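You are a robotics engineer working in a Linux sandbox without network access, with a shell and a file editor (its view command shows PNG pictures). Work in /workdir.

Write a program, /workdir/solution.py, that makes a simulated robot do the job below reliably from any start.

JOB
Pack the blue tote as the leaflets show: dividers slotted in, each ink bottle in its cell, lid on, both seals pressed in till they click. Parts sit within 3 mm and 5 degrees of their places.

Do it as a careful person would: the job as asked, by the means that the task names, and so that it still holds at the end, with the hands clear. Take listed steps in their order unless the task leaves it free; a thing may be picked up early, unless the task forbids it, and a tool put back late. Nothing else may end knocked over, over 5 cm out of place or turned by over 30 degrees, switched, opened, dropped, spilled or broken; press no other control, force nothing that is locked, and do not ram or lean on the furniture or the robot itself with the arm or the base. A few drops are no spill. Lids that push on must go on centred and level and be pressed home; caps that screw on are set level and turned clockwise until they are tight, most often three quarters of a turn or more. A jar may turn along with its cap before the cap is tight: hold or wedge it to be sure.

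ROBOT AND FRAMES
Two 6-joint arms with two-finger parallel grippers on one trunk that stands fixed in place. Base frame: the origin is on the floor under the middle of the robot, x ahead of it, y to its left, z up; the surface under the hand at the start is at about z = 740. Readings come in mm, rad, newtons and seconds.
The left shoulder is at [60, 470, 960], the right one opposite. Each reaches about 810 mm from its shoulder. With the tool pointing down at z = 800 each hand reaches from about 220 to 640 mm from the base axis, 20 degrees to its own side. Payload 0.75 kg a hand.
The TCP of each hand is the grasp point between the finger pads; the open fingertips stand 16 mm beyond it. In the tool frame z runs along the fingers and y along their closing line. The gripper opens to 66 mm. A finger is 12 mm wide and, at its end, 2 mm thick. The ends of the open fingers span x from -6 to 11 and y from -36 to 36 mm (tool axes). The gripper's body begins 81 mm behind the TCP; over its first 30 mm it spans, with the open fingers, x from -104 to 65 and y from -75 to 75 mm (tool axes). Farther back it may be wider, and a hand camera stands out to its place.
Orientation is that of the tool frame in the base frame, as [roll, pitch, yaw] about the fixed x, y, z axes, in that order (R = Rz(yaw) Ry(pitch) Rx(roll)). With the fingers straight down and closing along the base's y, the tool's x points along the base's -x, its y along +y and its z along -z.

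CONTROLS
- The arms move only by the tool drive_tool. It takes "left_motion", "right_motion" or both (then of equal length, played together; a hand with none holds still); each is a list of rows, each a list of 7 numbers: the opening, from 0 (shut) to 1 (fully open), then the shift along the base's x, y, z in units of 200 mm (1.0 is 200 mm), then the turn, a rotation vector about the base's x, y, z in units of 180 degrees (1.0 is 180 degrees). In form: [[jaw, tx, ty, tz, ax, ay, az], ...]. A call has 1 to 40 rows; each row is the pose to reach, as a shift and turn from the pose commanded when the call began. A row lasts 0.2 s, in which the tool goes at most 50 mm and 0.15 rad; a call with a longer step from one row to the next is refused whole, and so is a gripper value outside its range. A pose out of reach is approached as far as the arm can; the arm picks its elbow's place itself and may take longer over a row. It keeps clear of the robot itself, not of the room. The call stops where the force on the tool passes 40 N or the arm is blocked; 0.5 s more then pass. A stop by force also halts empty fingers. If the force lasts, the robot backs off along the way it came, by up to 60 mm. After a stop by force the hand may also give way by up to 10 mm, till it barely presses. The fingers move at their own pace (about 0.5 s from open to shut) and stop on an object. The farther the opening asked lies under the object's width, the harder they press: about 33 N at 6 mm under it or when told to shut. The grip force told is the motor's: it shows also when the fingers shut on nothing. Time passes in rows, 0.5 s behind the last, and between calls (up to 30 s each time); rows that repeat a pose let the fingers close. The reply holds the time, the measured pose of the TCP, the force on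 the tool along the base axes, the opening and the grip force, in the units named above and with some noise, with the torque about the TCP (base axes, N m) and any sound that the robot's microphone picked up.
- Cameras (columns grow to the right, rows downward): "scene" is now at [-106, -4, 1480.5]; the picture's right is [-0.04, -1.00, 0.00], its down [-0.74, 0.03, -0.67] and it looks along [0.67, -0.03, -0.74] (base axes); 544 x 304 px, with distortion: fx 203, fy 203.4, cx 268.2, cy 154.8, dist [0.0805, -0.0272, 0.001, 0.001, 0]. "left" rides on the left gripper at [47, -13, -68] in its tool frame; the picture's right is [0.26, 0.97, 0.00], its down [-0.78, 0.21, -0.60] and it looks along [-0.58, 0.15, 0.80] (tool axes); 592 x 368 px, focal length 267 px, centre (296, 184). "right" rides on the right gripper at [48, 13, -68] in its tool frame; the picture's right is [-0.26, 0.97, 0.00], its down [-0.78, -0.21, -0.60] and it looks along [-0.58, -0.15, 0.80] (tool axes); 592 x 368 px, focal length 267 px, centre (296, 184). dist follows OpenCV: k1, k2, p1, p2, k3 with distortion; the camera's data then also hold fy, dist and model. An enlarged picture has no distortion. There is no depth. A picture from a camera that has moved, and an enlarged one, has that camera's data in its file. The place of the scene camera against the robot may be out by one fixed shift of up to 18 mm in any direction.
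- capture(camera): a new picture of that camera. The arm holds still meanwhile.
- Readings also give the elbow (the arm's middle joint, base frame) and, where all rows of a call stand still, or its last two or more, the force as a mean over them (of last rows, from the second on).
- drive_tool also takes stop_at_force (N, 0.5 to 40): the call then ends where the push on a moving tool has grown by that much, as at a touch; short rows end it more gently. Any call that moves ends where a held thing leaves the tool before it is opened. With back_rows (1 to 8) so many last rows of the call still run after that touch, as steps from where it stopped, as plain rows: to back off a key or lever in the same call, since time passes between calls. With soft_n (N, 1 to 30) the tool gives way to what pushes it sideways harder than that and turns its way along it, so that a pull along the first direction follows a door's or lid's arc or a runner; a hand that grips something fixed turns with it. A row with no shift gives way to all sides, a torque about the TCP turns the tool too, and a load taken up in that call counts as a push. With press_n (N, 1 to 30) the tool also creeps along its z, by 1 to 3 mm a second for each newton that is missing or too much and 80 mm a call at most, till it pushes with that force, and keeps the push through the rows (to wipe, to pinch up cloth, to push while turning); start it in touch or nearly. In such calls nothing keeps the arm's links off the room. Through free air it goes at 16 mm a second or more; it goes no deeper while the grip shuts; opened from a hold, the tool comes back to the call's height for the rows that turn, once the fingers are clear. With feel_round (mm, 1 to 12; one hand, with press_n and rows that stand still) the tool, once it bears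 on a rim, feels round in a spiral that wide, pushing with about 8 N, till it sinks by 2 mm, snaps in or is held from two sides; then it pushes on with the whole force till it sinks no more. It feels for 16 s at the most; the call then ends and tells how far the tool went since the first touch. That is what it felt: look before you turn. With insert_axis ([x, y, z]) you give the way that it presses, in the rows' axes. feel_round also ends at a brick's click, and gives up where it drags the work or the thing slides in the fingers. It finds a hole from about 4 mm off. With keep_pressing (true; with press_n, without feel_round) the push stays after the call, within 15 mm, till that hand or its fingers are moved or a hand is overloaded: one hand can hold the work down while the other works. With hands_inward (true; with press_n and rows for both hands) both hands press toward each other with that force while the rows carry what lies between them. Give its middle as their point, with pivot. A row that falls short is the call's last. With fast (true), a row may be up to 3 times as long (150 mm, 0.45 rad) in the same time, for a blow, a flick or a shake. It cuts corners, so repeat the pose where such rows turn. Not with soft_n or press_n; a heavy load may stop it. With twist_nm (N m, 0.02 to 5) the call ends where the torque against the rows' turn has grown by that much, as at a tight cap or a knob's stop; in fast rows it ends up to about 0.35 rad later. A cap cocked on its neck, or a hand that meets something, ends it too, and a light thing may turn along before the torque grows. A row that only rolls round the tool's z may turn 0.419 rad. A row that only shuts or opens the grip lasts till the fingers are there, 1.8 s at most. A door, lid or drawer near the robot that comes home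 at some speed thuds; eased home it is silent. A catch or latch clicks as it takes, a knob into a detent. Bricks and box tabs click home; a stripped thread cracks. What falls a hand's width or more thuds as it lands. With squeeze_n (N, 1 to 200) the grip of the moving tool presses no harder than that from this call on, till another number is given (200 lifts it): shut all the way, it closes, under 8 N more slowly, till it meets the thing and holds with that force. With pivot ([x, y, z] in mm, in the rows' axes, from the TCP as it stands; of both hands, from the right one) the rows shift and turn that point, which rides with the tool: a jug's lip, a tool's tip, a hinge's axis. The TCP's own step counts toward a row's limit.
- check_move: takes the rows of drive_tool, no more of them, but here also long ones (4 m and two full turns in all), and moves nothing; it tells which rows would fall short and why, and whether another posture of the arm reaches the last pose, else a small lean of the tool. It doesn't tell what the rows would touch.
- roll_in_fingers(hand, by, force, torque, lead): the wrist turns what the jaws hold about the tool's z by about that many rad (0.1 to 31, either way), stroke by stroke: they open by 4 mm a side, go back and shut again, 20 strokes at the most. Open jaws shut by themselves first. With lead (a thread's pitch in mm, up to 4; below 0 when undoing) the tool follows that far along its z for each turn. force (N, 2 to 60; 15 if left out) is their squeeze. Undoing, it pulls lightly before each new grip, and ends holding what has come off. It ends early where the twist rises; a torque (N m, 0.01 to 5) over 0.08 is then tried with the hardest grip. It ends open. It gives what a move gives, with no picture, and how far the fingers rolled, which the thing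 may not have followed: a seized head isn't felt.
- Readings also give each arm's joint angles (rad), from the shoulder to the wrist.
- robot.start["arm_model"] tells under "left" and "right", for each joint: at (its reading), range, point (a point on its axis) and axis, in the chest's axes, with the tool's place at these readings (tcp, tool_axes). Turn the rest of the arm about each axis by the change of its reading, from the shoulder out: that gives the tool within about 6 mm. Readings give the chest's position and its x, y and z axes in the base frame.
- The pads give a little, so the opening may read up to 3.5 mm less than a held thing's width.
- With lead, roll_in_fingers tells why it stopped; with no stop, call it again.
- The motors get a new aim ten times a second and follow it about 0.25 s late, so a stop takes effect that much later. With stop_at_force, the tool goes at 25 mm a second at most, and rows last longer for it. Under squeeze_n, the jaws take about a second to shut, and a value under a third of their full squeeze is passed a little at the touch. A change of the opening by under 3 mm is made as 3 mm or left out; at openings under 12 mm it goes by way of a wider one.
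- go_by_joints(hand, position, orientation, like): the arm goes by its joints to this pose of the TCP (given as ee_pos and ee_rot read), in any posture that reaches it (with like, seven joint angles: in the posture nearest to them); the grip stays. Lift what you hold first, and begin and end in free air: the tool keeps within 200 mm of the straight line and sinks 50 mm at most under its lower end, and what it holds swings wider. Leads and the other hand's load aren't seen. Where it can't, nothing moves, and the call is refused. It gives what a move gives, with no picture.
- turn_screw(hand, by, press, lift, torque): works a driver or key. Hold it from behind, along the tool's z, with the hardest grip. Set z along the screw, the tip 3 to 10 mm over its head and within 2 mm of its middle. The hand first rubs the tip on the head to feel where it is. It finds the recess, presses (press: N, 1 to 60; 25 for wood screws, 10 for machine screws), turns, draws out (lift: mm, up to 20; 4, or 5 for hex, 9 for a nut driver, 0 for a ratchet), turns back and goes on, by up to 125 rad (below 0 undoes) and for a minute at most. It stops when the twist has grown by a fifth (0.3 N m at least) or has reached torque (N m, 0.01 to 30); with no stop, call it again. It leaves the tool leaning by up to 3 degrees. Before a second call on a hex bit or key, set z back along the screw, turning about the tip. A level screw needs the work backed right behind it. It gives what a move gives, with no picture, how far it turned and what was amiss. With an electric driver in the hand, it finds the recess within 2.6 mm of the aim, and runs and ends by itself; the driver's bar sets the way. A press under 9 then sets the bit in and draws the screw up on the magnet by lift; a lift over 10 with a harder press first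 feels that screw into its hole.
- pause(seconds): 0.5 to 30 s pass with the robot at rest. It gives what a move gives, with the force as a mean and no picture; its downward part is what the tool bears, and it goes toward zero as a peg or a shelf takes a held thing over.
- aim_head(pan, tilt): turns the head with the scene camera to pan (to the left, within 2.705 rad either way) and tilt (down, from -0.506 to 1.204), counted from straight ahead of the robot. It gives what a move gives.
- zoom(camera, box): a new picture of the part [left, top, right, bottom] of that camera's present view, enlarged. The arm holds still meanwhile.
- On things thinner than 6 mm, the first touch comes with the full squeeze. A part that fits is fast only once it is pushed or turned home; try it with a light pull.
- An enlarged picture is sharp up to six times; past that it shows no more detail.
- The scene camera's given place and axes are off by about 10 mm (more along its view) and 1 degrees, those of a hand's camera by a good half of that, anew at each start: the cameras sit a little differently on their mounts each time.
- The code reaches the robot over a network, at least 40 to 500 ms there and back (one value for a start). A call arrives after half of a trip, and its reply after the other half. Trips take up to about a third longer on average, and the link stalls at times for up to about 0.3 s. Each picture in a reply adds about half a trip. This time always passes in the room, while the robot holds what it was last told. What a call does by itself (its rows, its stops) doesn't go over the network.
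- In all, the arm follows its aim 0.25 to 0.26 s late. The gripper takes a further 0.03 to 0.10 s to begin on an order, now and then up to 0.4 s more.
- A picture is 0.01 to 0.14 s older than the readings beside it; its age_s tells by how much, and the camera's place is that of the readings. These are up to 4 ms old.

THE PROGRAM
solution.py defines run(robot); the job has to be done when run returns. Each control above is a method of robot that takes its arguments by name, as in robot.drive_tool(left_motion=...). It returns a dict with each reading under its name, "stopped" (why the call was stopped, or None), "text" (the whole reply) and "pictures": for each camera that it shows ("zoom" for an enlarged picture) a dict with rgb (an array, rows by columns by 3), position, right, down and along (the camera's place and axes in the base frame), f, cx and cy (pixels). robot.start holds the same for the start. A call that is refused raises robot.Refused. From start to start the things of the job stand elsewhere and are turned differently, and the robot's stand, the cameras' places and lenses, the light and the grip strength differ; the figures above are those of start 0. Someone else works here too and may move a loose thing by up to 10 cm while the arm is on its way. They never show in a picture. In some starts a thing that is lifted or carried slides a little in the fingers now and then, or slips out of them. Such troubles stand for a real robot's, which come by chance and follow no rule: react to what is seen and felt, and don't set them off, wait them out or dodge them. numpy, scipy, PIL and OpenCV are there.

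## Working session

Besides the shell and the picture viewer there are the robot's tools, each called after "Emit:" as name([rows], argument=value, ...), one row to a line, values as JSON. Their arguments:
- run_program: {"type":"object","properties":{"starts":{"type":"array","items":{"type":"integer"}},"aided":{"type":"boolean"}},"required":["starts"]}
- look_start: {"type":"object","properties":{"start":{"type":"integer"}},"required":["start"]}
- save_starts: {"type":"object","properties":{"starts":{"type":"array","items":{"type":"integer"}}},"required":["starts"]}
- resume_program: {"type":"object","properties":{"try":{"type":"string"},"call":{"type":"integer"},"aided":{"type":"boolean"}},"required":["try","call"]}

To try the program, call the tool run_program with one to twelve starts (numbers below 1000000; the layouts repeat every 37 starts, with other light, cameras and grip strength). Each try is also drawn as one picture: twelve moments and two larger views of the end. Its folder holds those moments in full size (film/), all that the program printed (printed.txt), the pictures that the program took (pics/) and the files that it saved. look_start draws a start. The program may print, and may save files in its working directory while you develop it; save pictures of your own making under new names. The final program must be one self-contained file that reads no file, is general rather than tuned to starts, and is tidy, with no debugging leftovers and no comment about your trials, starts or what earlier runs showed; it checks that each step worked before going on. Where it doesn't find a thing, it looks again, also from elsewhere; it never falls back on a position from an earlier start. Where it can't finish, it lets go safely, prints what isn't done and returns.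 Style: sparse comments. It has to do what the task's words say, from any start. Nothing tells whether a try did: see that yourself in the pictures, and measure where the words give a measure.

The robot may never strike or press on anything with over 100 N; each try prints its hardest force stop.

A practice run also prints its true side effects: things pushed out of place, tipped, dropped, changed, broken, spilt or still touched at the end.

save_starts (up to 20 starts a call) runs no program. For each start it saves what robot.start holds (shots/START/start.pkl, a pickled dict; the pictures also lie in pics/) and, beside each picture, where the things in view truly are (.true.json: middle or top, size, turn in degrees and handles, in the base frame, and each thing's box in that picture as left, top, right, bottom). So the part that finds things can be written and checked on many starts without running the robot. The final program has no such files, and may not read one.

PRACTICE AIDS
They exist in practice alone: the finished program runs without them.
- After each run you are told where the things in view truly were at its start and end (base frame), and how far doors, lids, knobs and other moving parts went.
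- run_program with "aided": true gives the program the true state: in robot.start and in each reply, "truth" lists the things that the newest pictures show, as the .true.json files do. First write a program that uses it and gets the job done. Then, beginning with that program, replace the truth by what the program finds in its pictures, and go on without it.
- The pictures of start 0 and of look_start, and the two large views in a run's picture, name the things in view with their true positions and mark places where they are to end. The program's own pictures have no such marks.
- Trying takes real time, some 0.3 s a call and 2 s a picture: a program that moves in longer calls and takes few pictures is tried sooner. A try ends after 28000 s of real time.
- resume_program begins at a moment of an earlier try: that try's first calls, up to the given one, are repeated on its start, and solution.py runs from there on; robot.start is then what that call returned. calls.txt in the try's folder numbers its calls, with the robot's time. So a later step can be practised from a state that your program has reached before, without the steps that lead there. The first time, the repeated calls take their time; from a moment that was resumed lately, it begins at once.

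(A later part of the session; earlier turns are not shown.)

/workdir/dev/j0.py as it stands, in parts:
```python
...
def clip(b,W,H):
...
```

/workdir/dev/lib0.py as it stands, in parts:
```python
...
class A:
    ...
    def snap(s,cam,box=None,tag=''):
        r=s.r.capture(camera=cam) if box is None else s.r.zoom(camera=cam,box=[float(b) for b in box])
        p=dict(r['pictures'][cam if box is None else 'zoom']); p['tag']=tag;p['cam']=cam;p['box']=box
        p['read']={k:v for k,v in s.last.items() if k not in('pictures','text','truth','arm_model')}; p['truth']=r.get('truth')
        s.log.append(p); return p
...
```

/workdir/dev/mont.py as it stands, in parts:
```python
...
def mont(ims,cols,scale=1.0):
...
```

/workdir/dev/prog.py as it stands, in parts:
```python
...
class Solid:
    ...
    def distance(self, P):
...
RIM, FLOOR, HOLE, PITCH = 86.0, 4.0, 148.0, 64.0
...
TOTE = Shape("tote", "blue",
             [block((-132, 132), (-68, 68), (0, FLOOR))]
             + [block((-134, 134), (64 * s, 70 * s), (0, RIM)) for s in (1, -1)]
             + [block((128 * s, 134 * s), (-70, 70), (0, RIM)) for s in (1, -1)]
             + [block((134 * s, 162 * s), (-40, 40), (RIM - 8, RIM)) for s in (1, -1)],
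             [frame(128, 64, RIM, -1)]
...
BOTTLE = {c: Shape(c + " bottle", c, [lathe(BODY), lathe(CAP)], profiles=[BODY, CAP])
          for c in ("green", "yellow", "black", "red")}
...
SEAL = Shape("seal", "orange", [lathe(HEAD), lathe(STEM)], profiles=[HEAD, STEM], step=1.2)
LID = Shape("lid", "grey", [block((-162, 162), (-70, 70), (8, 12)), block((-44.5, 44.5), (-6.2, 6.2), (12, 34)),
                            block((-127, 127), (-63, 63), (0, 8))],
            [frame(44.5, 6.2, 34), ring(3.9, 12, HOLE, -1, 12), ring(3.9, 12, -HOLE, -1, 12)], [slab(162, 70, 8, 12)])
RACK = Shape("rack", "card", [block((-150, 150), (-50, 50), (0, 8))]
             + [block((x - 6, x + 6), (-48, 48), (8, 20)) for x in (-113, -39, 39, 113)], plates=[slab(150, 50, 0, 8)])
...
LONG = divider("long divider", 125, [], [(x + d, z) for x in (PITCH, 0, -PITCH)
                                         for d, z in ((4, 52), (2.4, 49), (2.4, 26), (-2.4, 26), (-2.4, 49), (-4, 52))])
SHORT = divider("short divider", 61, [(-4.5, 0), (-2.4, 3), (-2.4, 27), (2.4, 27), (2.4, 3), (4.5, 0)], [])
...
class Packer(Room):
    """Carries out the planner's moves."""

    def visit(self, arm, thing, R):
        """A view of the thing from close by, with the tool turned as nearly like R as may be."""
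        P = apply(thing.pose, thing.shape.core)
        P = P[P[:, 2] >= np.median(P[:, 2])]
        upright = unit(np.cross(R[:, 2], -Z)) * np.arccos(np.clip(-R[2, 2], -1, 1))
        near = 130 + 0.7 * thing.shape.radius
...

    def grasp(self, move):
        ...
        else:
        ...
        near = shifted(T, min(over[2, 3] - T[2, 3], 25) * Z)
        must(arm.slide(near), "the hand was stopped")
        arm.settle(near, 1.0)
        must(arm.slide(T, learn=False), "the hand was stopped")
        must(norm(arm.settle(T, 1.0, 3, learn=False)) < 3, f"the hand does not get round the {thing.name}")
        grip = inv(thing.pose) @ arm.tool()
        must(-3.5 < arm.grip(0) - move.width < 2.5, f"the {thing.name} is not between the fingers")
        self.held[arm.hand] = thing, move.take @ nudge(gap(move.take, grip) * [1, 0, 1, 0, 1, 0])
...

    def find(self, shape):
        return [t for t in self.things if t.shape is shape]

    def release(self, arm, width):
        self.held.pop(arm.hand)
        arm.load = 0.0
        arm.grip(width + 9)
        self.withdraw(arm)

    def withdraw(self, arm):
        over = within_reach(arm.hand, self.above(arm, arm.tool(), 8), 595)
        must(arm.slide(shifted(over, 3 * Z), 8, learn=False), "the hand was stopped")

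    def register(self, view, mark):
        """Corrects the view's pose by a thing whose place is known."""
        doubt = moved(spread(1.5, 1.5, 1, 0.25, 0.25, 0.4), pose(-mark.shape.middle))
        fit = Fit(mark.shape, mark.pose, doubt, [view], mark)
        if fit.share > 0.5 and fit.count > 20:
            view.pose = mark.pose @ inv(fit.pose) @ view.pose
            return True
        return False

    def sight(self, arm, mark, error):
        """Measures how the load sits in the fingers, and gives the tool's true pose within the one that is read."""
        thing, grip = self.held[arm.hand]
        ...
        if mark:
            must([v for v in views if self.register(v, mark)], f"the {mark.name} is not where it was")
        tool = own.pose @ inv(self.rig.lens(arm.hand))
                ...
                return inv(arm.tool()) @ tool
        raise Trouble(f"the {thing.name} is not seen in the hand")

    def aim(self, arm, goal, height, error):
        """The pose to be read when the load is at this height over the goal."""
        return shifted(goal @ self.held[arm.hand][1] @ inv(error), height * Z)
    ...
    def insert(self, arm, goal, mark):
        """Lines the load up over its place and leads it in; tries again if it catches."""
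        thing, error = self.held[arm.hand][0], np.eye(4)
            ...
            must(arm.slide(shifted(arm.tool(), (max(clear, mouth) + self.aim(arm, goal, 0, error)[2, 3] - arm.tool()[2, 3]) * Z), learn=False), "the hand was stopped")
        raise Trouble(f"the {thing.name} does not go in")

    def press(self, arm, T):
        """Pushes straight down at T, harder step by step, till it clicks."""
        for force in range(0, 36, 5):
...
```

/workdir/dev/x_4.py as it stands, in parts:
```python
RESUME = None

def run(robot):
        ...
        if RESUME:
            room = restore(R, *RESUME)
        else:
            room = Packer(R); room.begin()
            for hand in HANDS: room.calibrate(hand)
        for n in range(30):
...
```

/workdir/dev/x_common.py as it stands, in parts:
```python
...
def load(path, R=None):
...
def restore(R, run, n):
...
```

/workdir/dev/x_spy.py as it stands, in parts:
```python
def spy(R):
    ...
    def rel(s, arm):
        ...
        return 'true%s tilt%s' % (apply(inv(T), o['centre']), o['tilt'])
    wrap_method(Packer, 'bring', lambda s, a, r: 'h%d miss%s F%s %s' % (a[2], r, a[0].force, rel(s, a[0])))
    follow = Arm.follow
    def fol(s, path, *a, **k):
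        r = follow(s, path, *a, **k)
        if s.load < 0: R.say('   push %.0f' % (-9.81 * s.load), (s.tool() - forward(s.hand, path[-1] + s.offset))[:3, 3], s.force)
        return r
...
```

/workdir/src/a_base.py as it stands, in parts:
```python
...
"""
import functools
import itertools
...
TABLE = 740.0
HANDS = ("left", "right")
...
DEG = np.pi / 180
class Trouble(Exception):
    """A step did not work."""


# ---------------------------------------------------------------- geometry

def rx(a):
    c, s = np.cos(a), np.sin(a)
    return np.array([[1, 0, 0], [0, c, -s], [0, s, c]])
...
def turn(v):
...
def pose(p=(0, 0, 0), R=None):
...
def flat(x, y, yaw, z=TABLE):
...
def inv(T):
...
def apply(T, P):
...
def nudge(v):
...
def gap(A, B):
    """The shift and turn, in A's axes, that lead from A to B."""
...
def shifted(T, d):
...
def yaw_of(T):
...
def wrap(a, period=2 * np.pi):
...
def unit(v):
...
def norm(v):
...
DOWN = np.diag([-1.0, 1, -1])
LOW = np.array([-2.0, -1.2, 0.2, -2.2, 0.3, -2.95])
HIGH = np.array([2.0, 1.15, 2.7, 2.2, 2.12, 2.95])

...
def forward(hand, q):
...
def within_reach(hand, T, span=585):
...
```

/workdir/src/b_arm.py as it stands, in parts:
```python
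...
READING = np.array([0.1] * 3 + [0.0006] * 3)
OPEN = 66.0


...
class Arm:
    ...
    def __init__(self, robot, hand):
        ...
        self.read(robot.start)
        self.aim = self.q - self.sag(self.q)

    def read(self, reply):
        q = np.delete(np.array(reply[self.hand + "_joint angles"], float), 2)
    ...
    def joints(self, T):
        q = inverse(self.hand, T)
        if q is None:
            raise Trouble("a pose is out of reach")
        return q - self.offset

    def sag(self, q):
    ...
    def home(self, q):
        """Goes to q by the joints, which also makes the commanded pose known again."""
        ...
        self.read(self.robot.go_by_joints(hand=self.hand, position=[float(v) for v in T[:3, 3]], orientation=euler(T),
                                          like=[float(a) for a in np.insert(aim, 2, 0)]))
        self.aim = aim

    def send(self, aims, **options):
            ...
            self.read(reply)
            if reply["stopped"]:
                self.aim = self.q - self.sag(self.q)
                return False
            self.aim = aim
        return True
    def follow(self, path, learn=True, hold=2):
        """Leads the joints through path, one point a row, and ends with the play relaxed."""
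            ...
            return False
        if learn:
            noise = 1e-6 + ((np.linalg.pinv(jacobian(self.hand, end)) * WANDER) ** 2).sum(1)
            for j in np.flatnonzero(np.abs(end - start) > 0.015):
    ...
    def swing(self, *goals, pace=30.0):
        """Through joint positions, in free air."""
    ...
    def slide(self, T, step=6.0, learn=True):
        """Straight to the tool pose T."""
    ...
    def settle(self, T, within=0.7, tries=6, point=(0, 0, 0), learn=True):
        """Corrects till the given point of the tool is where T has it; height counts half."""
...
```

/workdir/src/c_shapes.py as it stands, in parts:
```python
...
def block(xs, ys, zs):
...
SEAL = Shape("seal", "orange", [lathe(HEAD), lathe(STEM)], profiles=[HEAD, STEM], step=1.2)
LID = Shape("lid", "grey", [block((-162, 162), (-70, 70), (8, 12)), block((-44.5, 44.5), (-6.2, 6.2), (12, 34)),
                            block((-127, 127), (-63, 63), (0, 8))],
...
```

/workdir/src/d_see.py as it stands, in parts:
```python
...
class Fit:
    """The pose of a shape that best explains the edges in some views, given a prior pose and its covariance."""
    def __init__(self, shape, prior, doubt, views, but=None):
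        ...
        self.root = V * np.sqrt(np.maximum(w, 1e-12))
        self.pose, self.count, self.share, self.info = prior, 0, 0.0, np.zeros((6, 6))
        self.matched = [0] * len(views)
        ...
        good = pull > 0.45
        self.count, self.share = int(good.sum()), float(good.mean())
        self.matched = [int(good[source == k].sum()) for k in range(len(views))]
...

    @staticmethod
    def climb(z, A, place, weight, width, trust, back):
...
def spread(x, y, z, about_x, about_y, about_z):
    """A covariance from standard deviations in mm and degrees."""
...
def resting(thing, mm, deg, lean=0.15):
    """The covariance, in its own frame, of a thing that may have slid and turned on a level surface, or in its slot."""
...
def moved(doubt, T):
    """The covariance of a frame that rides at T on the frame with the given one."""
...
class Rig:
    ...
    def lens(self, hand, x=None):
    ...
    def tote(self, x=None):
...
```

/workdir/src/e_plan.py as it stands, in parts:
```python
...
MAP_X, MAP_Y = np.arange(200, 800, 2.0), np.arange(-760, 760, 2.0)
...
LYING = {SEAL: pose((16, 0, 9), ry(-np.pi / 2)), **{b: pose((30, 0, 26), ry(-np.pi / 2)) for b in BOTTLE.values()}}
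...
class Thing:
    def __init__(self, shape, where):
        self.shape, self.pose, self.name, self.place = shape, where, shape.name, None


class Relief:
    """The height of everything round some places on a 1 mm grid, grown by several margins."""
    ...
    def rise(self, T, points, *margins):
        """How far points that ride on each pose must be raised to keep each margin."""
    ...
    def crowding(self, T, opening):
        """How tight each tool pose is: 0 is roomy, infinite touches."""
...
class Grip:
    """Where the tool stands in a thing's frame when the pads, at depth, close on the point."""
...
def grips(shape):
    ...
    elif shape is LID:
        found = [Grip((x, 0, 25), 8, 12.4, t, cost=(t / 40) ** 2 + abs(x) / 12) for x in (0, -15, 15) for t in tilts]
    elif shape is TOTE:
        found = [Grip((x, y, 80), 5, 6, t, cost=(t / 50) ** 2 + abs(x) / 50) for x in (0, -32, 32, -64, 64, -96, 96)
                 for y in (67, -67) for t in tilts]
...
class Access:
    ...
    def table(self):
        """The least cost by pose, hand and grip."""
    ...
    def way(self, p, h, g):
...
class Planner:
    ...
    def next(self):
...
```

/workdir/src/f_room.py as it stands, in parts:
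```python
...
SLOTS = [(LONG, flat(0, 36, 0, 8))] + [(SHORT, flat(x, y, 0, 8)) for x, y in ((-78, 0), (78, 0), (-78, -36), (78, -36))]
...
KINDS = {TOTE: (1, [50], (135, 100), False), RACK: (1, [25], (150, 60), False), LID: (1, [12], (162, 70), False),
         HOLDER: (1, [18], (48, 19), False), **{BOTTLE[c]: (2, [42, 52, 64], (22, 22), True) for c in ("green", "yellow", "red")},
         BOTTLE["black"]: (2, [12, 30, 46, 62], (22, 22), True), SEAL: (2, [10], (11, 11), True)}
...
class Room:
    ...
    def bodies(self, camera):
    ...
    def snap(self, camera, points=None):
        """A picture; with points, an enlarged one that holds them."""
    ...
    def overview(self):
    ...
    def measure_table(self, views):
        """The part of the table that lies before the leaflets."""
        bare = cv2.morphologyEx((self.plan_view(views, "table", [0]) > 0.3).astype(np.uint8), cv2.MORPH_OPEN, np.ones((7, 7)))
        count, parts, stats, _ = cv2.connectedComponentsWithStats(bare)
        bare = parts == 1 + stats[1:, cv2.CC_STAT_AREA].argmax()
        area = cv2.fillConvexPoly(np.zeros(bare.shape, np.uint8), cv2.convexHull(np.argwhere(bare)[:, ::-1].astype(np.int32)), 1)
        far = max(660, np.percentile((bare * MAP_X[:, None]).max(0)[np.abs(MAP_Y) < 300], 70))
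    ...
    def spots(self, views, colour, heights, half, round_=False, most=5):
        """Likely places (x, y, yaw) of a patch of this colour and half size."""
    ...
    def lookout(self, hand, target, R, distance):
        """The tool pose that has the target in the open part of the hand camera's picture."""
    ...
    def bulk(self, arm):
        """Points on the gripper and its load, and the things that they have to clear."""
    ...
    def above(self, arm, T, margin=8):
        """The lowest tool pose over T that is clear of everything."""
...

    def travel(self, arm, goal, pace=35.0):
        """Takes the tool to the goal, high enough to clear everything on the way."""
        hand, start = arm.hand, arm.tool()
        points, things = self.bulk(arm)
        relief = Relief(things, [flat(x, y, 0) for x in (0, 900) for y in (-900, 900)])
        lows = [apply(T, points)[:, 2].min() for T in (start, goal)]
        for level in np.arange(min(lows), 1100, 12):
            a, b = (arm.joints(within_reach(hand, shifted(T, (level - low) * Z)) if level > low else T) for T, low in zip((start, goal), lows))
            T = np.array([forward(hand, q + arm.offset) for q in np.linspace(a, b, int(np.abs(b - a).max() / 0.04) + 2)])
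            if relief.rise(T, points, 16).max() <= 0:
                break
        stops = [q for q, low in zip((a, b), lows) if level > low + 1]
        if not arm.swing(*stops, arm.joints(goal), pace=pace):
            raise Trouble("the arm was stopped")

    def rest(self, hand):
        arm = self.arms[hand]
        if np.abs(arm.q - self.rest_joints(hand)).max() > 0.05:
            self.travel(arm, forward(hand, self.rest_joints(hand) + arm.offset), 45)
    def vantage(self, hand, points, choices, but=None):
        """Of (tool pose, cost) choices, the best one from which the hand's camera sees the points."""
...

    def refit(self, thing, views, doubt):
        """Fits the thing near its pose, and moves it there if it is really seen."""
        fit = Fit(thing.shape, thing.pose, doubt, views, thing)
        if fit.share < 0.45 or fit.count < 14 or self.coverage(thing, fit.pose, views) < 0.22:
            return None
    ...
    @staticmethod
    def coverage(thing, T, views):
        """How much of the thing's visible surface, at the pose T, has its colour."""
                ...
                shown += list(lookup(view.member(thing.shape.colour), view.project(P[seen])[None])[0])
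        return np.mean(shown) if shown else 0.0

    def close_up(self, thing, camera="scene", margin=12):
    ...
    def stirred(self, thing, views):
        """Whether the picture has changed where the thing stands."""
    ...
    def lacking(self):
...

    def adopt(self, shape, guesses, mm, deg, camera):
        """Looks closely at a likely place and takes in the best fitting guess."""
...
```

View /workdir/dev/m.png

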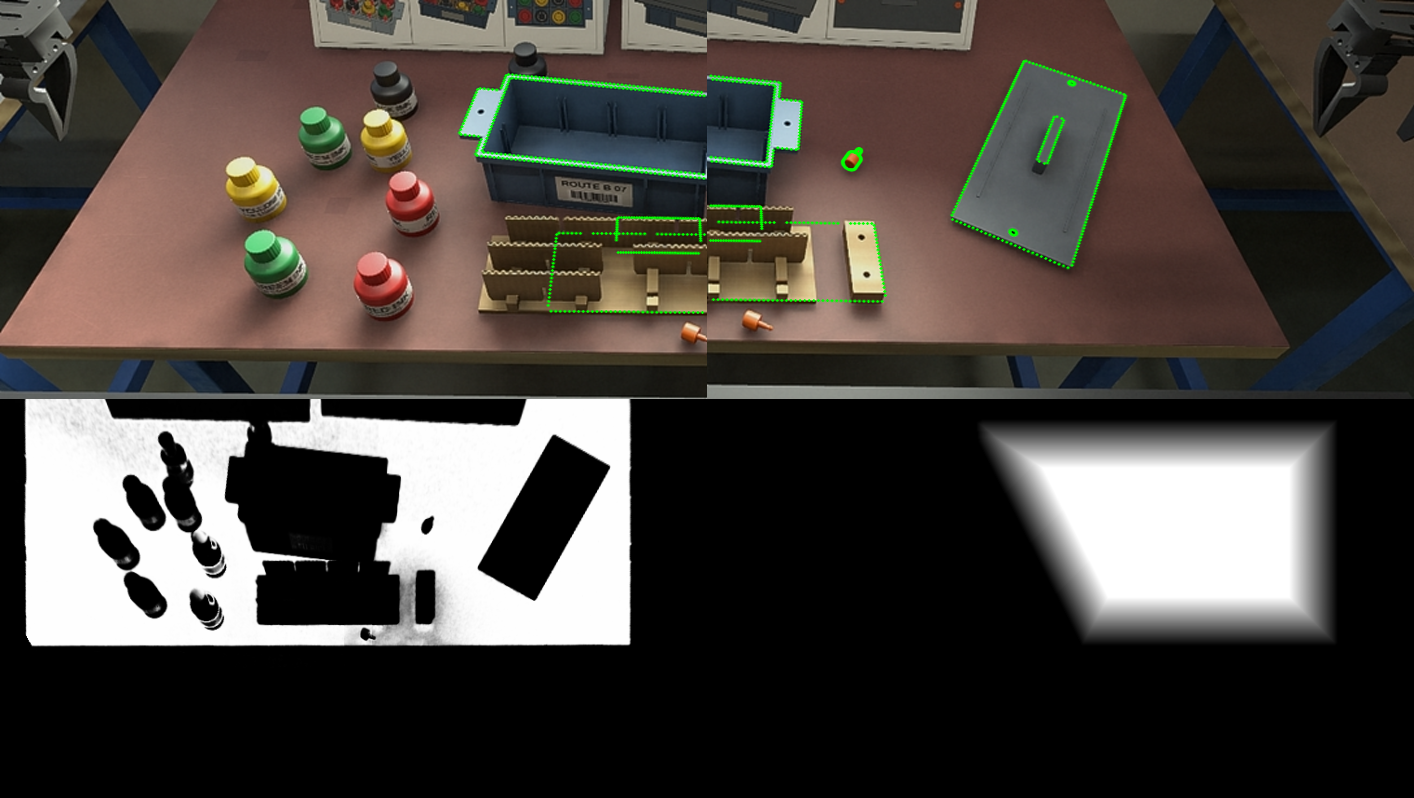

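```bash
cd /workdir; python - <<'E'
import pickle
s=pickle.load(open('/workdir/shots/0/start.pkl','rb')); print(s['arm_model']['right']['range'])
def sub(p,*pairs):
    s=open(p).read()
    for a,b in pairs:
        assert a in s,(p,a); s=s.replace(a,b)
    open(p,'w').write(s)
def cut(p,a,b,new):
    s=open(p).read(); i=s.index(a); j=s.index(b,i) if b else len(s); open(p,'w').write(s[:i]+new+s[j:])
sub('src/a_base.py',('''    """A step did not work."""
''','''    """A step did not work."""


def must(done, otherwise):
    if not done:
        raise Trouble(otherwise)
'''),('''1000



''','1000\n') if False else ('import functools','import functools'))
sub('src/b_arm.py',('''            if reply["stopped"]:
                self.aim = self.q - self.sag(self.q)
                return False
''','''            if reply["stopped"] or "out of reach" in self.text:
                self.aim, self.adrift = self.q - ("measured one" not in str(reply["stopped"])) * self.sag(self.q), True
                return False
'''),('''        self.aim = self.q - self.sag(self.q)

    def read''','''        self.aim, self.adrift = self.q - self.sag(self.q), True

    def read'''),('''like=[float(a) for a in np.insert(aim, 2, 0)]))
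        self.aim = aim
''','''like=[float(a) for a in np.insert(aim, 2, 0)]))
        self.aim, self.adrift = aim, False
'''),('''        if learn:
''','''        if learn and not self.adrift:
'''),('''        if q is None:
            raise Trouble("a pose is out of reach")
        return q - self.offset
''','''        must(q is not None, "a pose is out of reach")
        return np.clip(q - self.offset, LIMITS[0], LIMITS[1])
'''),('''OPEN = 66.0
''','''LIMITS = np.array([[-3.0, -1.7, 0.05, -3.0, 0.1, -3.08], [3.0, 1.21, 3.0, 3.0, 2.17, 3.08]])
OPEN = 66.0
'''))
sub('src/e_plan.py',('''    def __init__(self, shape, where):
        self.shape, self.pose, self.name, self.place = shape, where, shape.name, None
''','''    """Things of one group move together; place numbers the place in the tote that a packed one has."""

    def __init__(self, shape, where, group=None):
        self.shape, self.pose, self.name, self.place, self.failures = shape, where, shape.name, None, 0
        self.group = shape if shape in (TOTE, RACK) else group
'''))
sub('src/d_see.py',('''self.pose, self.count, self.share, self.info = prior, 0, 0.0, np.zeros((6, 6))''','''self.pose, self.count, self.expected, self.share, self.info = prior, 0, 0, 0.0, np.zeros((6, 6))'''),
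('''self.count, self.share = int(good.sum()), float(good.mean())''','''self.count, self.expected, self.share = int(good.sum()), len(good), float(good.mean())'''))
p='src/f_room.py'
sub(p,('''        count, parts, stats, _ = cv2.connectedComponentsWithStats(bare)
        bare = parts == 1 + stats[1:, cv2.CC_STAT_AREA].argmax()
''','''        parts = cv2.connectedComponents(bare)[1]
        central = np.bincount(parts[MAP_X < 680][:, np.abs(MAP_Y) < 430].ravel())
        bare = np.isin(parts, 1 + np.flatnonzero(central[1:] > 1500))
'''))
cut(p,"    def travel(self","    def rest(self",'''    def travel(self, arm, goal, pace=35.0):
        """Takes the tool to the goal, high enough to clear everything on the way."""
        if arm.adrift:
            arm.home(arm.q)
        hand, start = arm.hand, arm.tool()
        points, things = self.bulk(arm)
        relief = Relief(things, [flat(x, y, 0) for x in (0, 900) for y in (-900, 900)])
        lows = [apply(T, points)[:, 2].min() for T in (start, goal)]
        far = norm((start - goal)[:2, 3]) > 150
        for level in np.arange(TABLE + RIM + 8 if far else min(lows), 1100, 12):
            a, b = (arm.joints(within_reach(hand, shifted(T, (level - low) * Z)) if level > low else T) for T, low in zip((start, goal), lows))
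            T = np.array([forward(hand, q + arm.offset) for q in np.linspace(a, b, int(np.abs(b - a).max() / 0.04) + 2)])
            if relief.rise(T, points, 16).max() <= 0:
                break
        stops = [q for q, low in zip((a, b), lows) if level > low + 1]
        must(arm.swing(*stops, arm.joints(goal), pace=pace), "the arm was stopped")

''')
cut(p,"    def refit(self","    @staticmethod",'''    def find(self, shape):
        return [t for t in self.things if t.shape is shape]

    def top(self):
        """The tote, or its lid once that is on."""
        return next((t for t in self.find(LID) if t.place is not None), self.tote)

    def shove(self, thing, T):
        step = T @ inv(thing.pose)
        for t in {thing} | {t for t in self.things if thing.group and t.group is thing.group}:
            t.pose = step @ t.pose

    def refit(self, thing, views, doubt):
        """Fits the thing near its pose, and moves it there if it is really seen."""
        fit = Fit(thing.shape, thing.pose, doubt, views, thing)
        if fit.share < 0.45 or fit.count < 14 or self.coverage(thing, fit.pose, views) < 0.22:
            return None
        if thing in self.things:
            self.shove(thing, fit.pose)
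        thing.pose = fit.pose
        return fit

''')
sub(p,('''    def coverage(thing, T, views):''','''    def coverage(thing, T, views, least=1):'''),('''return np.mean(shown) if shown else 0.0''','''return np.mean(shown) if len(shown) >= least else np.nan'''),
('''or self.coverage(thing, fit.pose, views) < 0.22:''','''or not self.coverage(thing, fit.pose, views) > 0.22:'''))
cut(p,"    def adopt(self",None,'''    def examine(self, shape, guesses, mm, deg, camera):
        """Looks closely at a likely place; gives the guesses that fit, with their scores."""
        view, found = self.close_up(Thing(shape, guesses[0]), camera, 25), []
        for T in guesses:
            thing = Thing(shape, T)
            fit = self.refit(thing, [view], resting(thing, mm, deg)) and self.refit(thing, [view], resting(thing, 2, 3))
            if fit:
                found.append((fit.share + self.coverage(thing, thing.pose, [view]), thing))
        return found

    def adopt(self, found):
        for score, thing in sorted(found, key=lambda f: -f[0]):
            core = apply(thing.pose, thing.shape.core)
            taken = max((np.mean(s.distance(apply(inv(t.pose), core)) < 0) for t in self.things for s in t.shape.solids), default=0)
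            if score > 0.85 and taken < 0.1 and thing.shape in self.lacking():
                if thing.shape is TOTE:
                    self.things.append(self.tote)
                    turned = wrap(yaw_of(thing.pose) - yaw_of(self.tote.pose))
                    self.shove(self.tote, thing.pose @ TOTE.turns[int(abs(turned) > np.pi / 2)])
                else:
                    self.things.append(thing)

    def seek(self, views):
        """Looks in these views for whatever is not known."""
        camera = views[0].camera
        for shape in self.lacking():
            for view in views:
                view.bodies = self.bodies(camera)
            found = []
            if shape in KINDS:
                for x, y, yaw in self.spots(views, shape.colour, *KINDS[shape][1:]):
                    if shape is SEAL:
                        found += self.examine(shape, [flat(x, y, a) @ LYING[SEAL] for a in np.arange(8) * np.pi / 4], 5, 16, camera)
                    else:
                        found += self.examine(shape, [flat(x, y, wrap(yaw + np.pi / 2, np.pi) - np.pi / 2)], 11, 4, camera)
                    self.adopt([f for f in found if f[0] > 1.5])
                    if shape not in self.lacking():
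                        break
            for rack in self.find(RACK):
                for kind, at in SLOTS:
                    if kind is shape and all(norm((t.pose - rack.pose @ at)[:3, 3]) > 15 for t in self.find(shape)):
                        for score, thing in self.examine(shape, [rack.pose @ at], 2, 1, camera):
                            thing.group = RACK
                            found.append((score, thing))
            self.adopt(found)

    def survey(self):
        """Brings the places of all things up to date."""
        for hand in HANDS:
            self.rest(hand)
        views = self.overview()
        if self.last is None:
            self.measure_table(views)
        held = [thing for thing, grip in self.held.values()]
        for thing in [t for t in self.things if self.last and t not in held and (not t.group or t is self.top() or t.shape is RACK)]:
            if thing is self.top() or thing.failures or self.stirred(thing, views):
                if not self.refit(thing, [self.close_up(thing)], resting(thing, 5, 3)):
                    self.things = [t for t in self.things if t is not thing and not (thing.shape is RACK and t.group is RACK)]
        self.last = views
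        self.seek(views)
''')
E
cat > src/g_work.py <<'E'


# ---------------------------------------------------------------- handling

MASS = {LONG: 0.03, SHORT: 0.015, LID: 0.15, SEAL: 0.0, TOTE: 0.0, **{b: 0.1 for b in BOTTLE.values()}}
# Heights over its place at which a part is lined up, at which it has found its way in, and from which it may be let go.
ENTRY = {LONG: (65, 44, 14), SHORT: (65, 44, 14), LID: (13, 0, 4), SEAL: (20, 7, 0), **{b: (58, 30, 4) for b in BOTTLE.values()}}


class Packer(Room):
    """Carries out the planner's moves."""

    def visit(self, arm, thing, R):
        """A view of the thing from close by, with the tool turned as nearly like R as may be."""
        P = apply(thing.pose, thing.shape.core)
        P = P[P[:, 2] >= np.median(P[:, 2])]
        upright = unit(np.cross(R[:, 2], -Z)) * np.arccos(np.clip(-R[2, 2], -1, 1))
        near = 130 + 0.7 * thing.shape.radius
        choices = [(self.lookout(arm.hand, P.mean(0), turn(s * upright) @ R, near + d), d / 60 + 2 * s * norm(upright))
                   for d in (0, 30, 70, 120, 180) for s in (0, 0.35, 0.7, 1)]
        T = self.vantage(arm.hand, P, choices, thing)
        if T is None:
            return self.close_up(thing)
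        self.travel(arm, T)
        return self.snap(arm.hand) if thing.shape.radius > 50 else self.close_up(thing, arm.hand)

    def surroundings(self, arm, thing):
        """The hand's and the scene camera's views of the thing and the place below the hand."""
        below = arm.tool()[:3, 3] * [1, 1, 0] + [(x, y, TABLE) for x in (-90, 90) for y in (-130, 130)]
        return [self.snap(arm.hand), self.snap("scene", np.vstack([below, apply(thing.pose, thing.shape.corners)]))]

    def check_near(self, thing, views):
        """Raises Trouble if the thing or a loose neighbour is missing from its place."""
        for t in self.things:
            if t is thing or not t.group and not thing.failures and norm((t.pose - thing.pose)[:2, 3]) < 150 + t.shape.radius:
                must(not self.coverage(t, t.pose, views, len(t.shape.core) / 2) < 0.12, f"the {t.name} is not where it was")

    def grasp(self, move):
        arm, thing = self.arms[move.hand], move.thing
        mark = self.find(RACK)[0] if thing.group is RACK else thing
        arm.jaw = OPEN
        view = self.visit(arm, thing, (thing.pose @ move.take)[:3, :3])
        must(self.refit(mark, [view], resting(mark, 2.5, 1.5 if mark.group else 3)), f"the {mark.name} is not where it was")
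        over = within_reach(arm.hand, self.above(arm, thing.pose @ move.take, 16), 595)
        self.travel(arm, over)
        views = self.surroundings(arm, mark)
        self.check_near(mark, views)
        fit = Fit(mark.shape, mark.pose, resting(mark, 1, 0.5 if mark.group else 2), views[:1], mark)
        must(fit.share > 0.35 or fit.expected < 40, f"the {mark.name} is not where it was")
        if fit.share > 0.7 and fit.count > 30:
            self.shove(mark, fit.pose)
        T = thing.pose @ move.take
        relief = Relief([t for t in self.things if t is not thing] + self.table.fixtures, T)
        arm.grip(move.width + min((20, 14, 9), key=lambda more: relief.crowding(T[None], move.width + more)[0]), 2)
        for height in sorted({self.above(arm, T)[2, 3] - T[2, 3], 12}, reverse=True):
            must(arm.slide(within_reach(arm.hand, shifted(T, height * Z), 597)), "the hand was stopped")
            arm.settle(within_reach(arm.hand, shifted(T, height * Z), 597), 1.0, 3, learn=height > 12)
        must(arm.slide(T, learn=False), "the hand was stopped")
        must(norm(arm.settle(T, 1.0, 3, learn=False) * [0.7, 0.7, 1]) < 3.5, f"the hand does not get round the {thing.name}")
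        grip = inv(thing.pose) @ arm.tool()
        must(-3.5 < arm.grip(0) - move.width < 2.5, f"the {thing.name} is not between the fingers")
        if thing is not self.tote:
            self.held[arm.hand] = thing, move.take @ nudge(gap(move.take, grip) * [1, 0, 1, 0, 1, 0])
            thing.group, arm.load = None, MASS[thing.shape]

    def release(self, arm, width):
        self.held.pop(arm.hand, None)
        arm.load = 0.0
        arm.grip(width + 9)
        self.withdraw(arm)

    def withdraw(self, arm):
        over = within_reach(arm.hand, shifted(self.above(arm, arm.tool(), 8), 3 * Z), 595)
        must(arm.slide(over, 8, learn=False), "the hand was stopped")

    def register(self, view, mark):
        """Corrects the view's pose by a thing whose place is known."""
        doubt = moved(spread(1.5, 1.5, 1, 0.25, 0.25, 0.4), pose(-mark.shape.middle))
        fit = Fit(mark.shape, mark.pose, doubt, [view], mark)
        if fit.share > 0.5 and fit.count > 20:
            view.pose = mark.pose @ inv(fit.pose) @ view.pose
            return True
        return False

    def sight(self, arm, mark, error, play=0.3):
        """Measures how the load sits in the fingers, and gives the tool's true pose within the one that is read."""
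        thing, grip = self.held[arm.hand]
        views = self.surroundings(arm, mark or thing)
        views[0].pose = arm.tool() @ error @ self.rig.lens(arm.hand)
        if mark:
            must([v for v in views if self.register(v, mark)], f"the {mark.name} is not where it was")
        else:
            self.check_near(thing, views)
        tool = views[0].pose @ inv(self.rig.lens(arm.hand))
        fits = [Fit(thing.shape, tool @ inv(grip), moved(spread(1.5 * p, 0.4, 1.5 * p, 0.6, 2 * p, 0.6), inv(grip)), views, thing) for p in (play, 4)]
        fit = fits[fits[1].share > fits[0].share + 0.12]
        must(fit.share > 0.5 and fit.count > 10, f"the {thing.name} is not seen in the hand")
        self.held[arm.hand] = thing, inv(fit.pose) @ tool
        return inv(arm.tool()) @ tool

    def aim(self, arm, goal, height, error):
        """The pose to be read when the load is at this height over the goal."""
        return shifted(goal @ self.held[arm.hand][1] @ inv(error), height * Z)

    def bring(self, arm, goal, height, error, free=True):
        """Takes the load to this height over the goal; tells how far above that it stays."""
        T = self.aim(arm, goal, height, error)
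        must(arm.slide(T, 4, free and height > 10), "the hand was stopped")
        if free:
            arm.settle(T, 0.6, point=apply(inv(T), goal[:3, 3] + height * Z), learn=height > 10)
        return arm.tool()[2, 3] - T[2, 3]

    def insert(self, arm, goal, mark):
        """Lines the load up over its place and leads it in; tries again if it catches."""
        thing, error = self.held[arm.hand][0], np.eye(4)
        mouth, inside, near = ENTRY[thing.shape]
        loose = thing.shape in BOTTLE.values()
        T = self.aim(arm, goal, 0, error)
        clear = max(mouth, self.above(arm, T)[2, 3] - T[2, 3])
        self.travel(arm, shifted(T, clear * Z), 25)
        for attempt in range(4):
            error = self.sight(arm, mark, error, 1)
            if clear > mouth + 10:
                self.bring(arm, goal, clear, error)
            self.bring(arm, goal, mouth, error)
            error = self.sight(arm, mark, error)
            self.bring(arm, goal, mouth, error)
            grip = self.held[arm.hand][1]
            if self.bring(arm, goal, inside, error, loose) < 5:
                error = self.sight(arm, mark, error)
                if norm(gap(grip, self.held[arm.hand][1])[3:]) < 3 * DEG:
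                    if thing.shape is SEAL:
                        return self.press(arm, self.aim(arm, goal, 0, error))
                    if self.bring(arm, goal, 2 * loose, error, loose) < near:
                        return
            self.bring(arm, goal, clear, error, False)
        raise Trouble(f"the {thing.name} does not go in")

    def press(self, arm, T):
        """Pushes straight down at T, harder step by step, till it clicks."""
        for force in range(0, 36, 5):
            arm.load = -force / 9.81
            ran = arm.follow([arm.joints(T)] * 2, learn=False)
            if "click" in arm.text or not ran:
                break
        arm.load = 0.0
        arm.follow([arm.q] * 2, learn=False)

    def seated(self, arm, thing, mark):
        """Looks at a part that was just let go; it counts as packed if it sits in its place."""
        arm.grip(OPEN, 2)
        views = [v for v in self.surroundings(arm, mark) if self.register(v, mark)]
        fits = [Fit(thing.shape, thing.pose, moved(spread(p, p, p, p / 2, p / 2, p / 3), pose(-thing.shape.middle)), views, thing) for p in (1.2, 6)]
        fit = fits[fits[1].share > fits[0].share + 0.12]
        miss = apply(fit.pose, thing.shape.middle) - apply(thing.pose, thing.shape.middle)
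        if fit.share > 0.5 and (norm(miss) > 2.3 or norm(gap(thing.pose, fit.pose)[3:5]) > 3 * DEG):
            thing.pose = fit.pose
            return False
        return True

    def carry(self, move):
        arm, thing, mark = self.arms[move.hand], move.thing, self.top()
        goal = move.goal @ move.leave @ inv(move.take)
        self.withdraw(arm)
        if move.place is None:
            self.travel(arm, self.above(arm, self.aim(arm, goal, 0, np.eye(4)), 16), 25)
            error = self.sight(arm, None, np.eye(4), 1)
            self.bring(arm, goal, 6, error)
            self.bring(arm, goal, -1, error, False)
        else:
            self.insert(arm, goal, mark)
        thing.pose = goal
        self.release(arm, move.width)
        if move.place is not None:
            must(self.seated(arm, thing, mark), f"the {thing.name} does not sit in its place")
            thing.place, thing.group = move.place, TOTE
        thing.failures = 0

    def drag(self, move):
        arm = self.arms[move.hand]
        slid = arm.slide(move.goal @ inv(self.tote.pose) @ arm.tool(), 4, learn=False)
        self.shove(self.tote, move.goal if slid else arm.tool() @ inv(move.take))
        self.release(arm, move.width)

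    def perform(self, move):
        self.grasp(move)
        return self.drag(move) if move.thing is self.tote else self.carry(move)
E
python - <<'E'
p='/workdir/dev/x_spy.py'; s=open(p).read()
s=s.replace("'h%d miss%s F%s %s' % (a[2], r, a[0].force, rel(s, a[0]))","'h%d miss%s F%s %s' % (a[2], (a[0].tool() - s.aim(*a[:4]))[:3, 3], a[0].force, rel(s, a[0]))")
open(p,'w').write(s)
p='/workdir/dev/x_4.py'; s=open(p).read()
s=s.replace("RESUME = None","RESUME = ('023_start114', 588)").replace("            room = restore(R, *RESUME)\n","""            room = restore(R, *RESUME)
            for t in room.things: t.failures = 0; t.group = TOTE if t.place is not None or t.shape is TOTE else RACK if t.shape is RACK else None
            for a in room.arms.values(): a.adrift = False
""")
open(p,'w').write(s)
E
python dev/build.py dev/x_common.py dev/x_spy.py dev/x_4.py; python -c "import solution"
```

```text
[[-3.05433, 3.05433], [-1.81514, 1.22173], [0.0, 0.0], [0.03491, 3.10669], [-3.05433, 3.05433], [-1.8326, 2.19911], [-3.05433, 3.05433]]
```

Emit:
resume_program(try="023_start114", call=588, aided=true)

```text
start 114: the program ran to its end; ended at 1168 s after 42 calls; force stops 0; side effects: tote lid is still touched; picture: runs/024_start114/film.png
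truly, at the start (base frame, mm): blue tote middle [483.0, 61.0, 783.0], turned -93.0 degrees; long divider middle [354.0, 45.0, 774.0], turned -93.0 degrees; short divider middle [322.0, 124.0, 774.0], turned -93.0 degrees; short divider middle [315.0, -32.0, 774.0], turned -93.0 degrees; short divider middle [286.0, 126.0, 774.0], turned -93.0 degrees; red ink bottle middle [303.0, 257.0, 776.0], turned -96.0 degrees; black ink bottle middle [445.0, 382.0, 776.0], turned -103.0 degrees; yellow ink bottle middle [632.0, 203.0, 776.0], turned 176.0 degrees; green ink bottle middle [318.0, 464.0, 776.0], turned 171.0 degrees; green ink bottle middle [476.0, 493.0, 776.0], turned 122.0 degrees; yellow ink bottle middle [537.0, 272.0, 776.0], turned 96.0 degrees; black ink bottle middle [574.0, 352.0, 776.0], turned -75.0 degrees; red ink bottle middle [565.0, 504.0, 776.0], turned -18.0 degrees; grey tote lid middle [449.0, -331.0, 757.0], turned 2.0 degrees; orange seal middle [513.0, -146.0, 749.0], turned -47.0 degrees; orange seal middle [435.0, -189.0, 749.0], turned 122.0 degrees
truly, at the end (base frame, mm): blue tote middle [458.0, 97.0, 783.0], turned -98.0 degrees; black ink bottle middle [430.0, 134.0, 780.0], turned -123.0 degrees; green ink bottle middle [505.0, 189.0, 780.0], turned 27.0 degrees; green ink bottle middle [412.0, 5.0, 780.0], turned -170.0 degrees; yellow ink bottle middle [418.0, 71.0, 780.0], turned 58.0 degrees; black ink bottle middle [486.0, 60.0, 780.0], turned -95.0 degrees; red ink bottle middle [477.0, -3.0, 780.0], turned -57.0 degrees; grey tote lid middle [458.0, 97.0, 837.0], turned -98.0 degrees; orange seal middle [513.0, -146.0, 749.0], turned -47.0 degrees; orange seal middle [435.0, -189.0, 749.0], turned 122.0 degrees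; divider rack middle [318.0, 46.0, 751.0], turned -93.0 degrees; seal holder middle [315.0, -155.0, 751.0], turned -90.0 degrees; leaflet middle [786.0, 281.0, 873.0], turned -92.0 degrees; leaflet middle [737.0, -178.0, 873.0], turned -90.0 degrees
```

```bash
cd /workdir; cut -c1-140 runs/024_start114/log.txt | tail -n 50
```

```text
CHECKPOINT 591 t 0 lacking []
right lid [ 448. -333.]->[460.  95.] place 12 cost 2.2 tilt 45,44 cpu 1
   fit1 lid r n[169] s0.99 d[ 0.2 -0.4 -1.2 -0.   0.1  0.4] sd[0.5 0.1 0.3 0.1 0.1 0.1]
   fit2 lid r n[97] s0.78 d[ 0.5 -0.5  0.1  0.   0.   0.1] sd[0.3 0.1 0.1 0.1 0.1 0.1]
   grip 31.9
   grip 13.5
   fit3 tote r n[0] s0.00 d[0. 0. 0. 0. 0. 0.] sd
   fit4 tote s n[108] s0.98 d[-0.1  0.2 -0.1 -0.1  0.  -0. ] sd[0.5 0.7 0.8 0.2 0.2 0.2]
   fit5 lid r+s n[48, 178] s0.85 d[-0.5  0.4 -0.2 -0.2  0.2 -0.1] sd[0.1 0.1 0.1 0.1 0.1 0.1]
   fit6 lid r+s n[48, 173] s0.83 d[-0.5  0.3 -0.2 -0.2  0.2 -0.1] sd[0.1 0.1 0.1 0.1 0.1 0.1]
   bring h13 miss[ 0.2 -0.5 -0.3] F[-4.6 -4.  -2.2] true[ -1.   -0.2 109. ] tilt0
   fit7 tote r n[0] s0.00 d[0. 0. 0. 0. 0. 0.] sd
   fit8 tote s n[109] s0.99 d[-0.1  0.2 -0.1 -0.1  0.  -0. ] sd[0.5 0.7 0.8 0.2 0.2 0.2]
   fit9 lid r+s n[48, 175] s0.84 d[-0.  -0.1 -0.   0.1 -0.  -0. ] sd[0.1 0.1 0.1 0.1 0.1 0.1]
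   fit10 lid r+s n[48, 177] s0.85 d[-0.  -0.1 -0.   0.1 -0.  -0. ] sd[0.1 0.1 0.1 0.1 0.1 0.1]
   bring h13 miss[-0.   0.2  0.2] F[ 1.3  1.8 -2. ] true[  0.   0. 109.] tilt0
   bring h0 miss[-0.3  0.2  1.6] F[-0.3  0.   0.1] true[ 0.  0. 97.] tilt0
   fit11 tote r n[0] s0.00 d[0. 0. 0. 0. 0. 0.] sd
   fit12 tote s n[0] s0.00 d[0. 0. 0. 0. 0. 0.] sd
TROUBLE the tote is not where it was
```

```bash
cd /workdir; r=runs/024_start114/fits; python - <<'E'
import cv2,numpy as np
r='/workdir/runs/024_start114/fits/'
a=[cv2.imread(r+f) for f in ('8_0.jpg','12_0.jpg','10_0.jpg')]
import sys; sys.path.insert(0,'/workdir/dev'); from mont import mont
g=lambda i:np.clip(i*1.5,0,255).astype(np.uint8)
cv2.imwrite('/workdir/dev/m.png',mont([g(a[0]),g(a[1]),a[2],cv2.resize(g(a[1])[100:330,60:460],None,fx=2,fy=2,interpolation=cv2.INTER_CUBIC)],2,0.8))
E
```

```text
(no output)
```

View /workdir/dev/m.png

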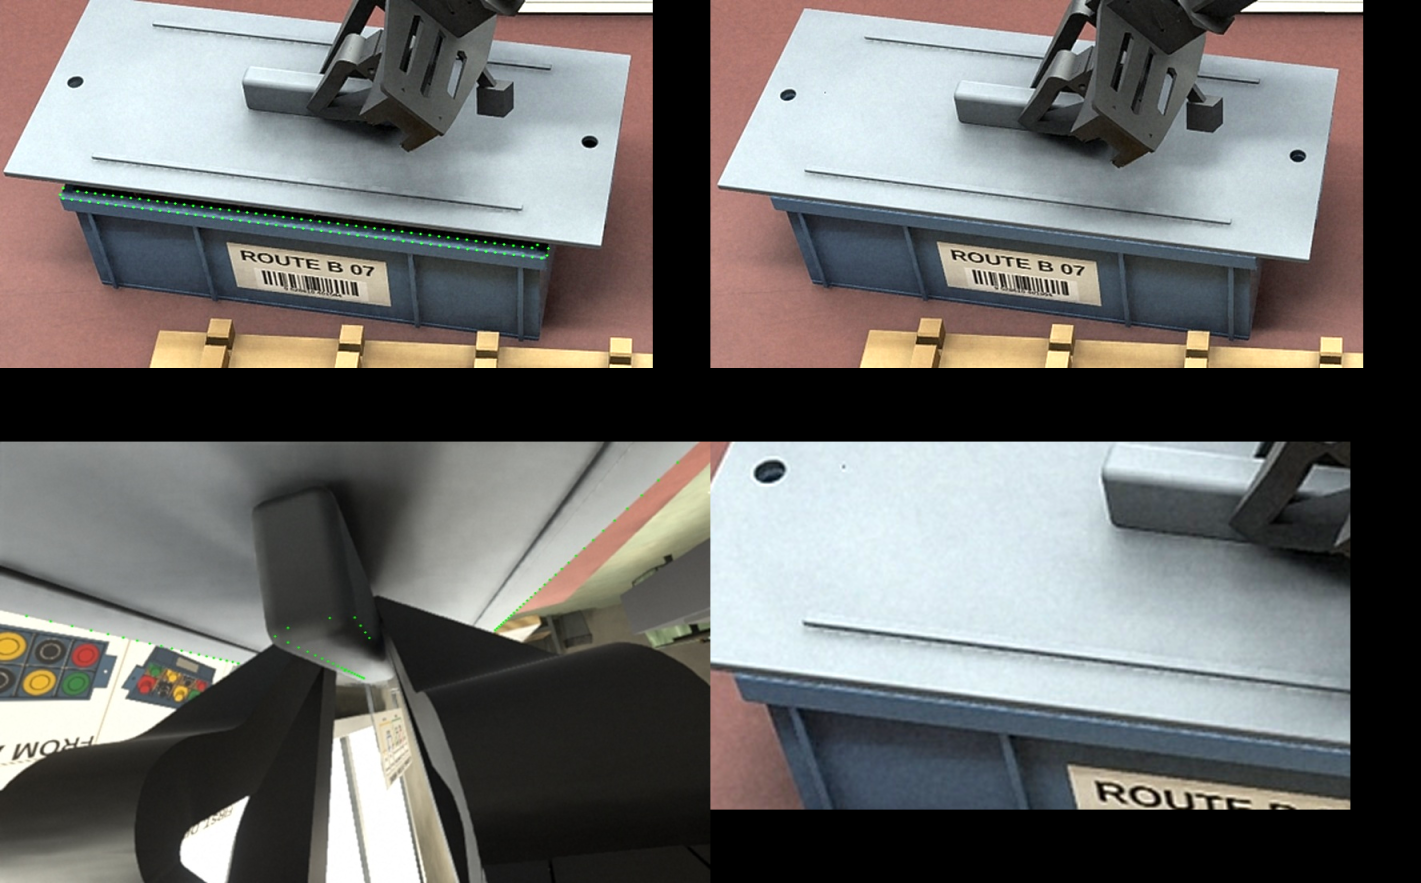

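```bash
cd /workdir; cat > dev/ed.py <<'E'
def sub(p,*pairs):
    p='/workdir/'+p; s=open(p).read()
    for a,b in pairs:
        assert s.count(a)>=1,(p,a); s=s.replace(a,b)
    open(p,'w').write(s)
def cut(p,a,b,new):
    p='/workdir/'+p; s=open(p).read(); i=s.index(a); j=s.index(b,i) if b else len(s); open(p,'w').write(s[:i]+new+s[j:])
E
cd dev; python - <<'E'
from ed import *
sub('src/b_arm.py',('[[-3.0, -1.7, 0.05, -3.0, 0.1, -3.08], [3.0, 1.21, 3.0, 3.0, 2.17, 3.08]]','[[-3.0, -1.7, 0.06, -3.0, 0.1, -3.04], [3.0, 1.21, 3.0, 3.0, 2.17, 3.04]]'))
sub('src/a_base.py',('LOW = np.array([-2.0, -1.2, 0.2, -2.2, 0.3, -2.95])','LOW = np.array([-2.0, -1.2, 0.2, -2.2, 0.3, -2.85])'),('2.2, 2.12, 2.95])','2.2, 2.08, 2.85])'))
sub('src/c_shapes.py',('block((-44.5, 44.5), (-6.2, 6.2), (12, 34))','block((-45, 45), (-7.3, 7.3), (12, 34))'))
sub('src/e_plan.py',('8, 12.4, t','8, 14.6, t'),('Grip((x, y, 80), 5, 6, t','Grip((x, y, 80), 5, 8, t'))
cut('src/g_work.py','    def register(self','    def sight(','''    def register(self, views, mark):
        """Corrects the views' poses by a thing whose place is known, as far as they show it."""
        doubt = moved(spread(1.5, 1.5, 1, 0.25, 0.25, 0.4), pose(-mark.shape.middle))
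        fits = {view: Fit(mark.shape, mark.pose, doubt, [view], mark) for view in views}
        good = [view for view, fit in fits.items() if fit.share > 0.5 and fit.count > 20]
        must(good or all(fit.expected < 60 for fit in fits.values()), f"the {mark.name} is not where it was")
        for view in good:
            view.pose = mark.pose @ inv(fits[view].pose) @ view.pose

''')
sub('src/g_work.py',('''            must([v for v in views if self.register(v, mark)], f"the {mark.name} is not where it was")
''','''            self.register(views, mark)
'''),('''        views = [v for v in self.surroundings(arm, mark) if self.register(v, mark)]
''','''        views = self.surroundings(arm, mark)
        self.register(views, mark)
'''),('if thing.shape is SEAL:\n                        return self.press(arm, self.aim(arm, goal, 0, error))','if thing.shape in (LID, SEAL):\n                        return self.press(arm, self.aim(arm, goal, 0, error), 35 if thing.shape is SEAL else 15)'),
('def press(self, arm, T):','def press(self, arm, T, most):'),('range(0, 36, 5)','range(0, most + 1, 5)'))
sub('dev/x_spy.py',("(s.tool() - forward(s.hand, path[-1] + s.offset))[:3, 3], s.force)","(s.tool() - forward(s.hand, path[-1] + s.offset))[:3, 3], s.force, [(o['centre'], o['tilt']) for o in R.truth or [] if ('lid' in o['name'] or 'orange' in o['name']) and o['centre'][2] > 790])"))
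E
cd ..; python dev/build.py dev/x_common.py dev/x_spy.py dev/x_4.py; python -c "import solution"
```

```text
(no output)
```

Emit:
resume_program(try="023_start114", call=588, aided=true)

```text
start 114: the program ran to its end; ended at 1261 s after 103 calls; force stops 0; side effects: none; picture: runs/025_start114/film.png
truly, at the start (base frame, mm): blue tote middle [483.0, 61.0, 783.0], turned -93.0 degrees; long divider middle [354.0, 45.0, 774.0], turned -93.0 degrees; short divider middle [322.0, 124.0, 774.0], turned -93.0 degrees; short divider middle [315.0, -32.0, 774.0], turned -93.0 degrees; short divider middle [286.0, 126.0, 774.0], turned -93.0 degrees; red ink bottle middle [303.0, 257.0, 776.0], turned -96.0 degrees; black ink bottle middle [445.0, 382.0, 776.0], turned -103.0 degrees; yellow ink bottle middle [632.0, 203.0, 776.0], turned 176.0 degrees; green ink bottle middle [318.0, 464.0, 776.0], turned 171.0 degrees; green ink bottle middle [476.0, 493.0, 776.0], turned 122.0 degrees; yellow ink bottle middle [537.0, 272.0, 776.0], turned 96.0 degrees; black ink bottle middle [574.0, 352.0, 776.0], turned -75.0 degrees; red ink bottle middle [565.0, 504.0, 776.0], turned -18.0 degrees; grey tote lid middle [449.0, -331.0, 757.0], turned 2.0 degrees; orange seal middle [513.0, -146.0, 749.0], turned -47.0 degrees; orange seal middle [435.0, -189.0, 749.0], turned 122.0 degrees
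truly, at the end (base frame, mm): blue tote middle [458.0, 97.0, 783.0], turned -98.0 degrees; long divider middle [458.0, 97.0, 770.0], turned -98.0 degrees; short divider middle [467.0, 160.0, 770.0], turned -8.0 degrees; red ink bottle middle [440.0, 195.0, 780.0], turned -105.0 degrees; black ink bottle middle [430.0, 134.0, 780.0], turned -123.0 degrees; yellow ink bottle middle [496.0, 124.0, 780.0], turned -147.0 degrees; green ink bottle middle [505.0, 189.0, 780.0], turned 27.0 degrees; grey tote lid middle [457.0, 96.0, 837.0], turned -98.0 degrees; orange seal middle [513.0, -146.0, 749.0], turned -47.0 degrees; orange seal middle [437.0, -49.0, 830.0], turned -62.0 degrees
```

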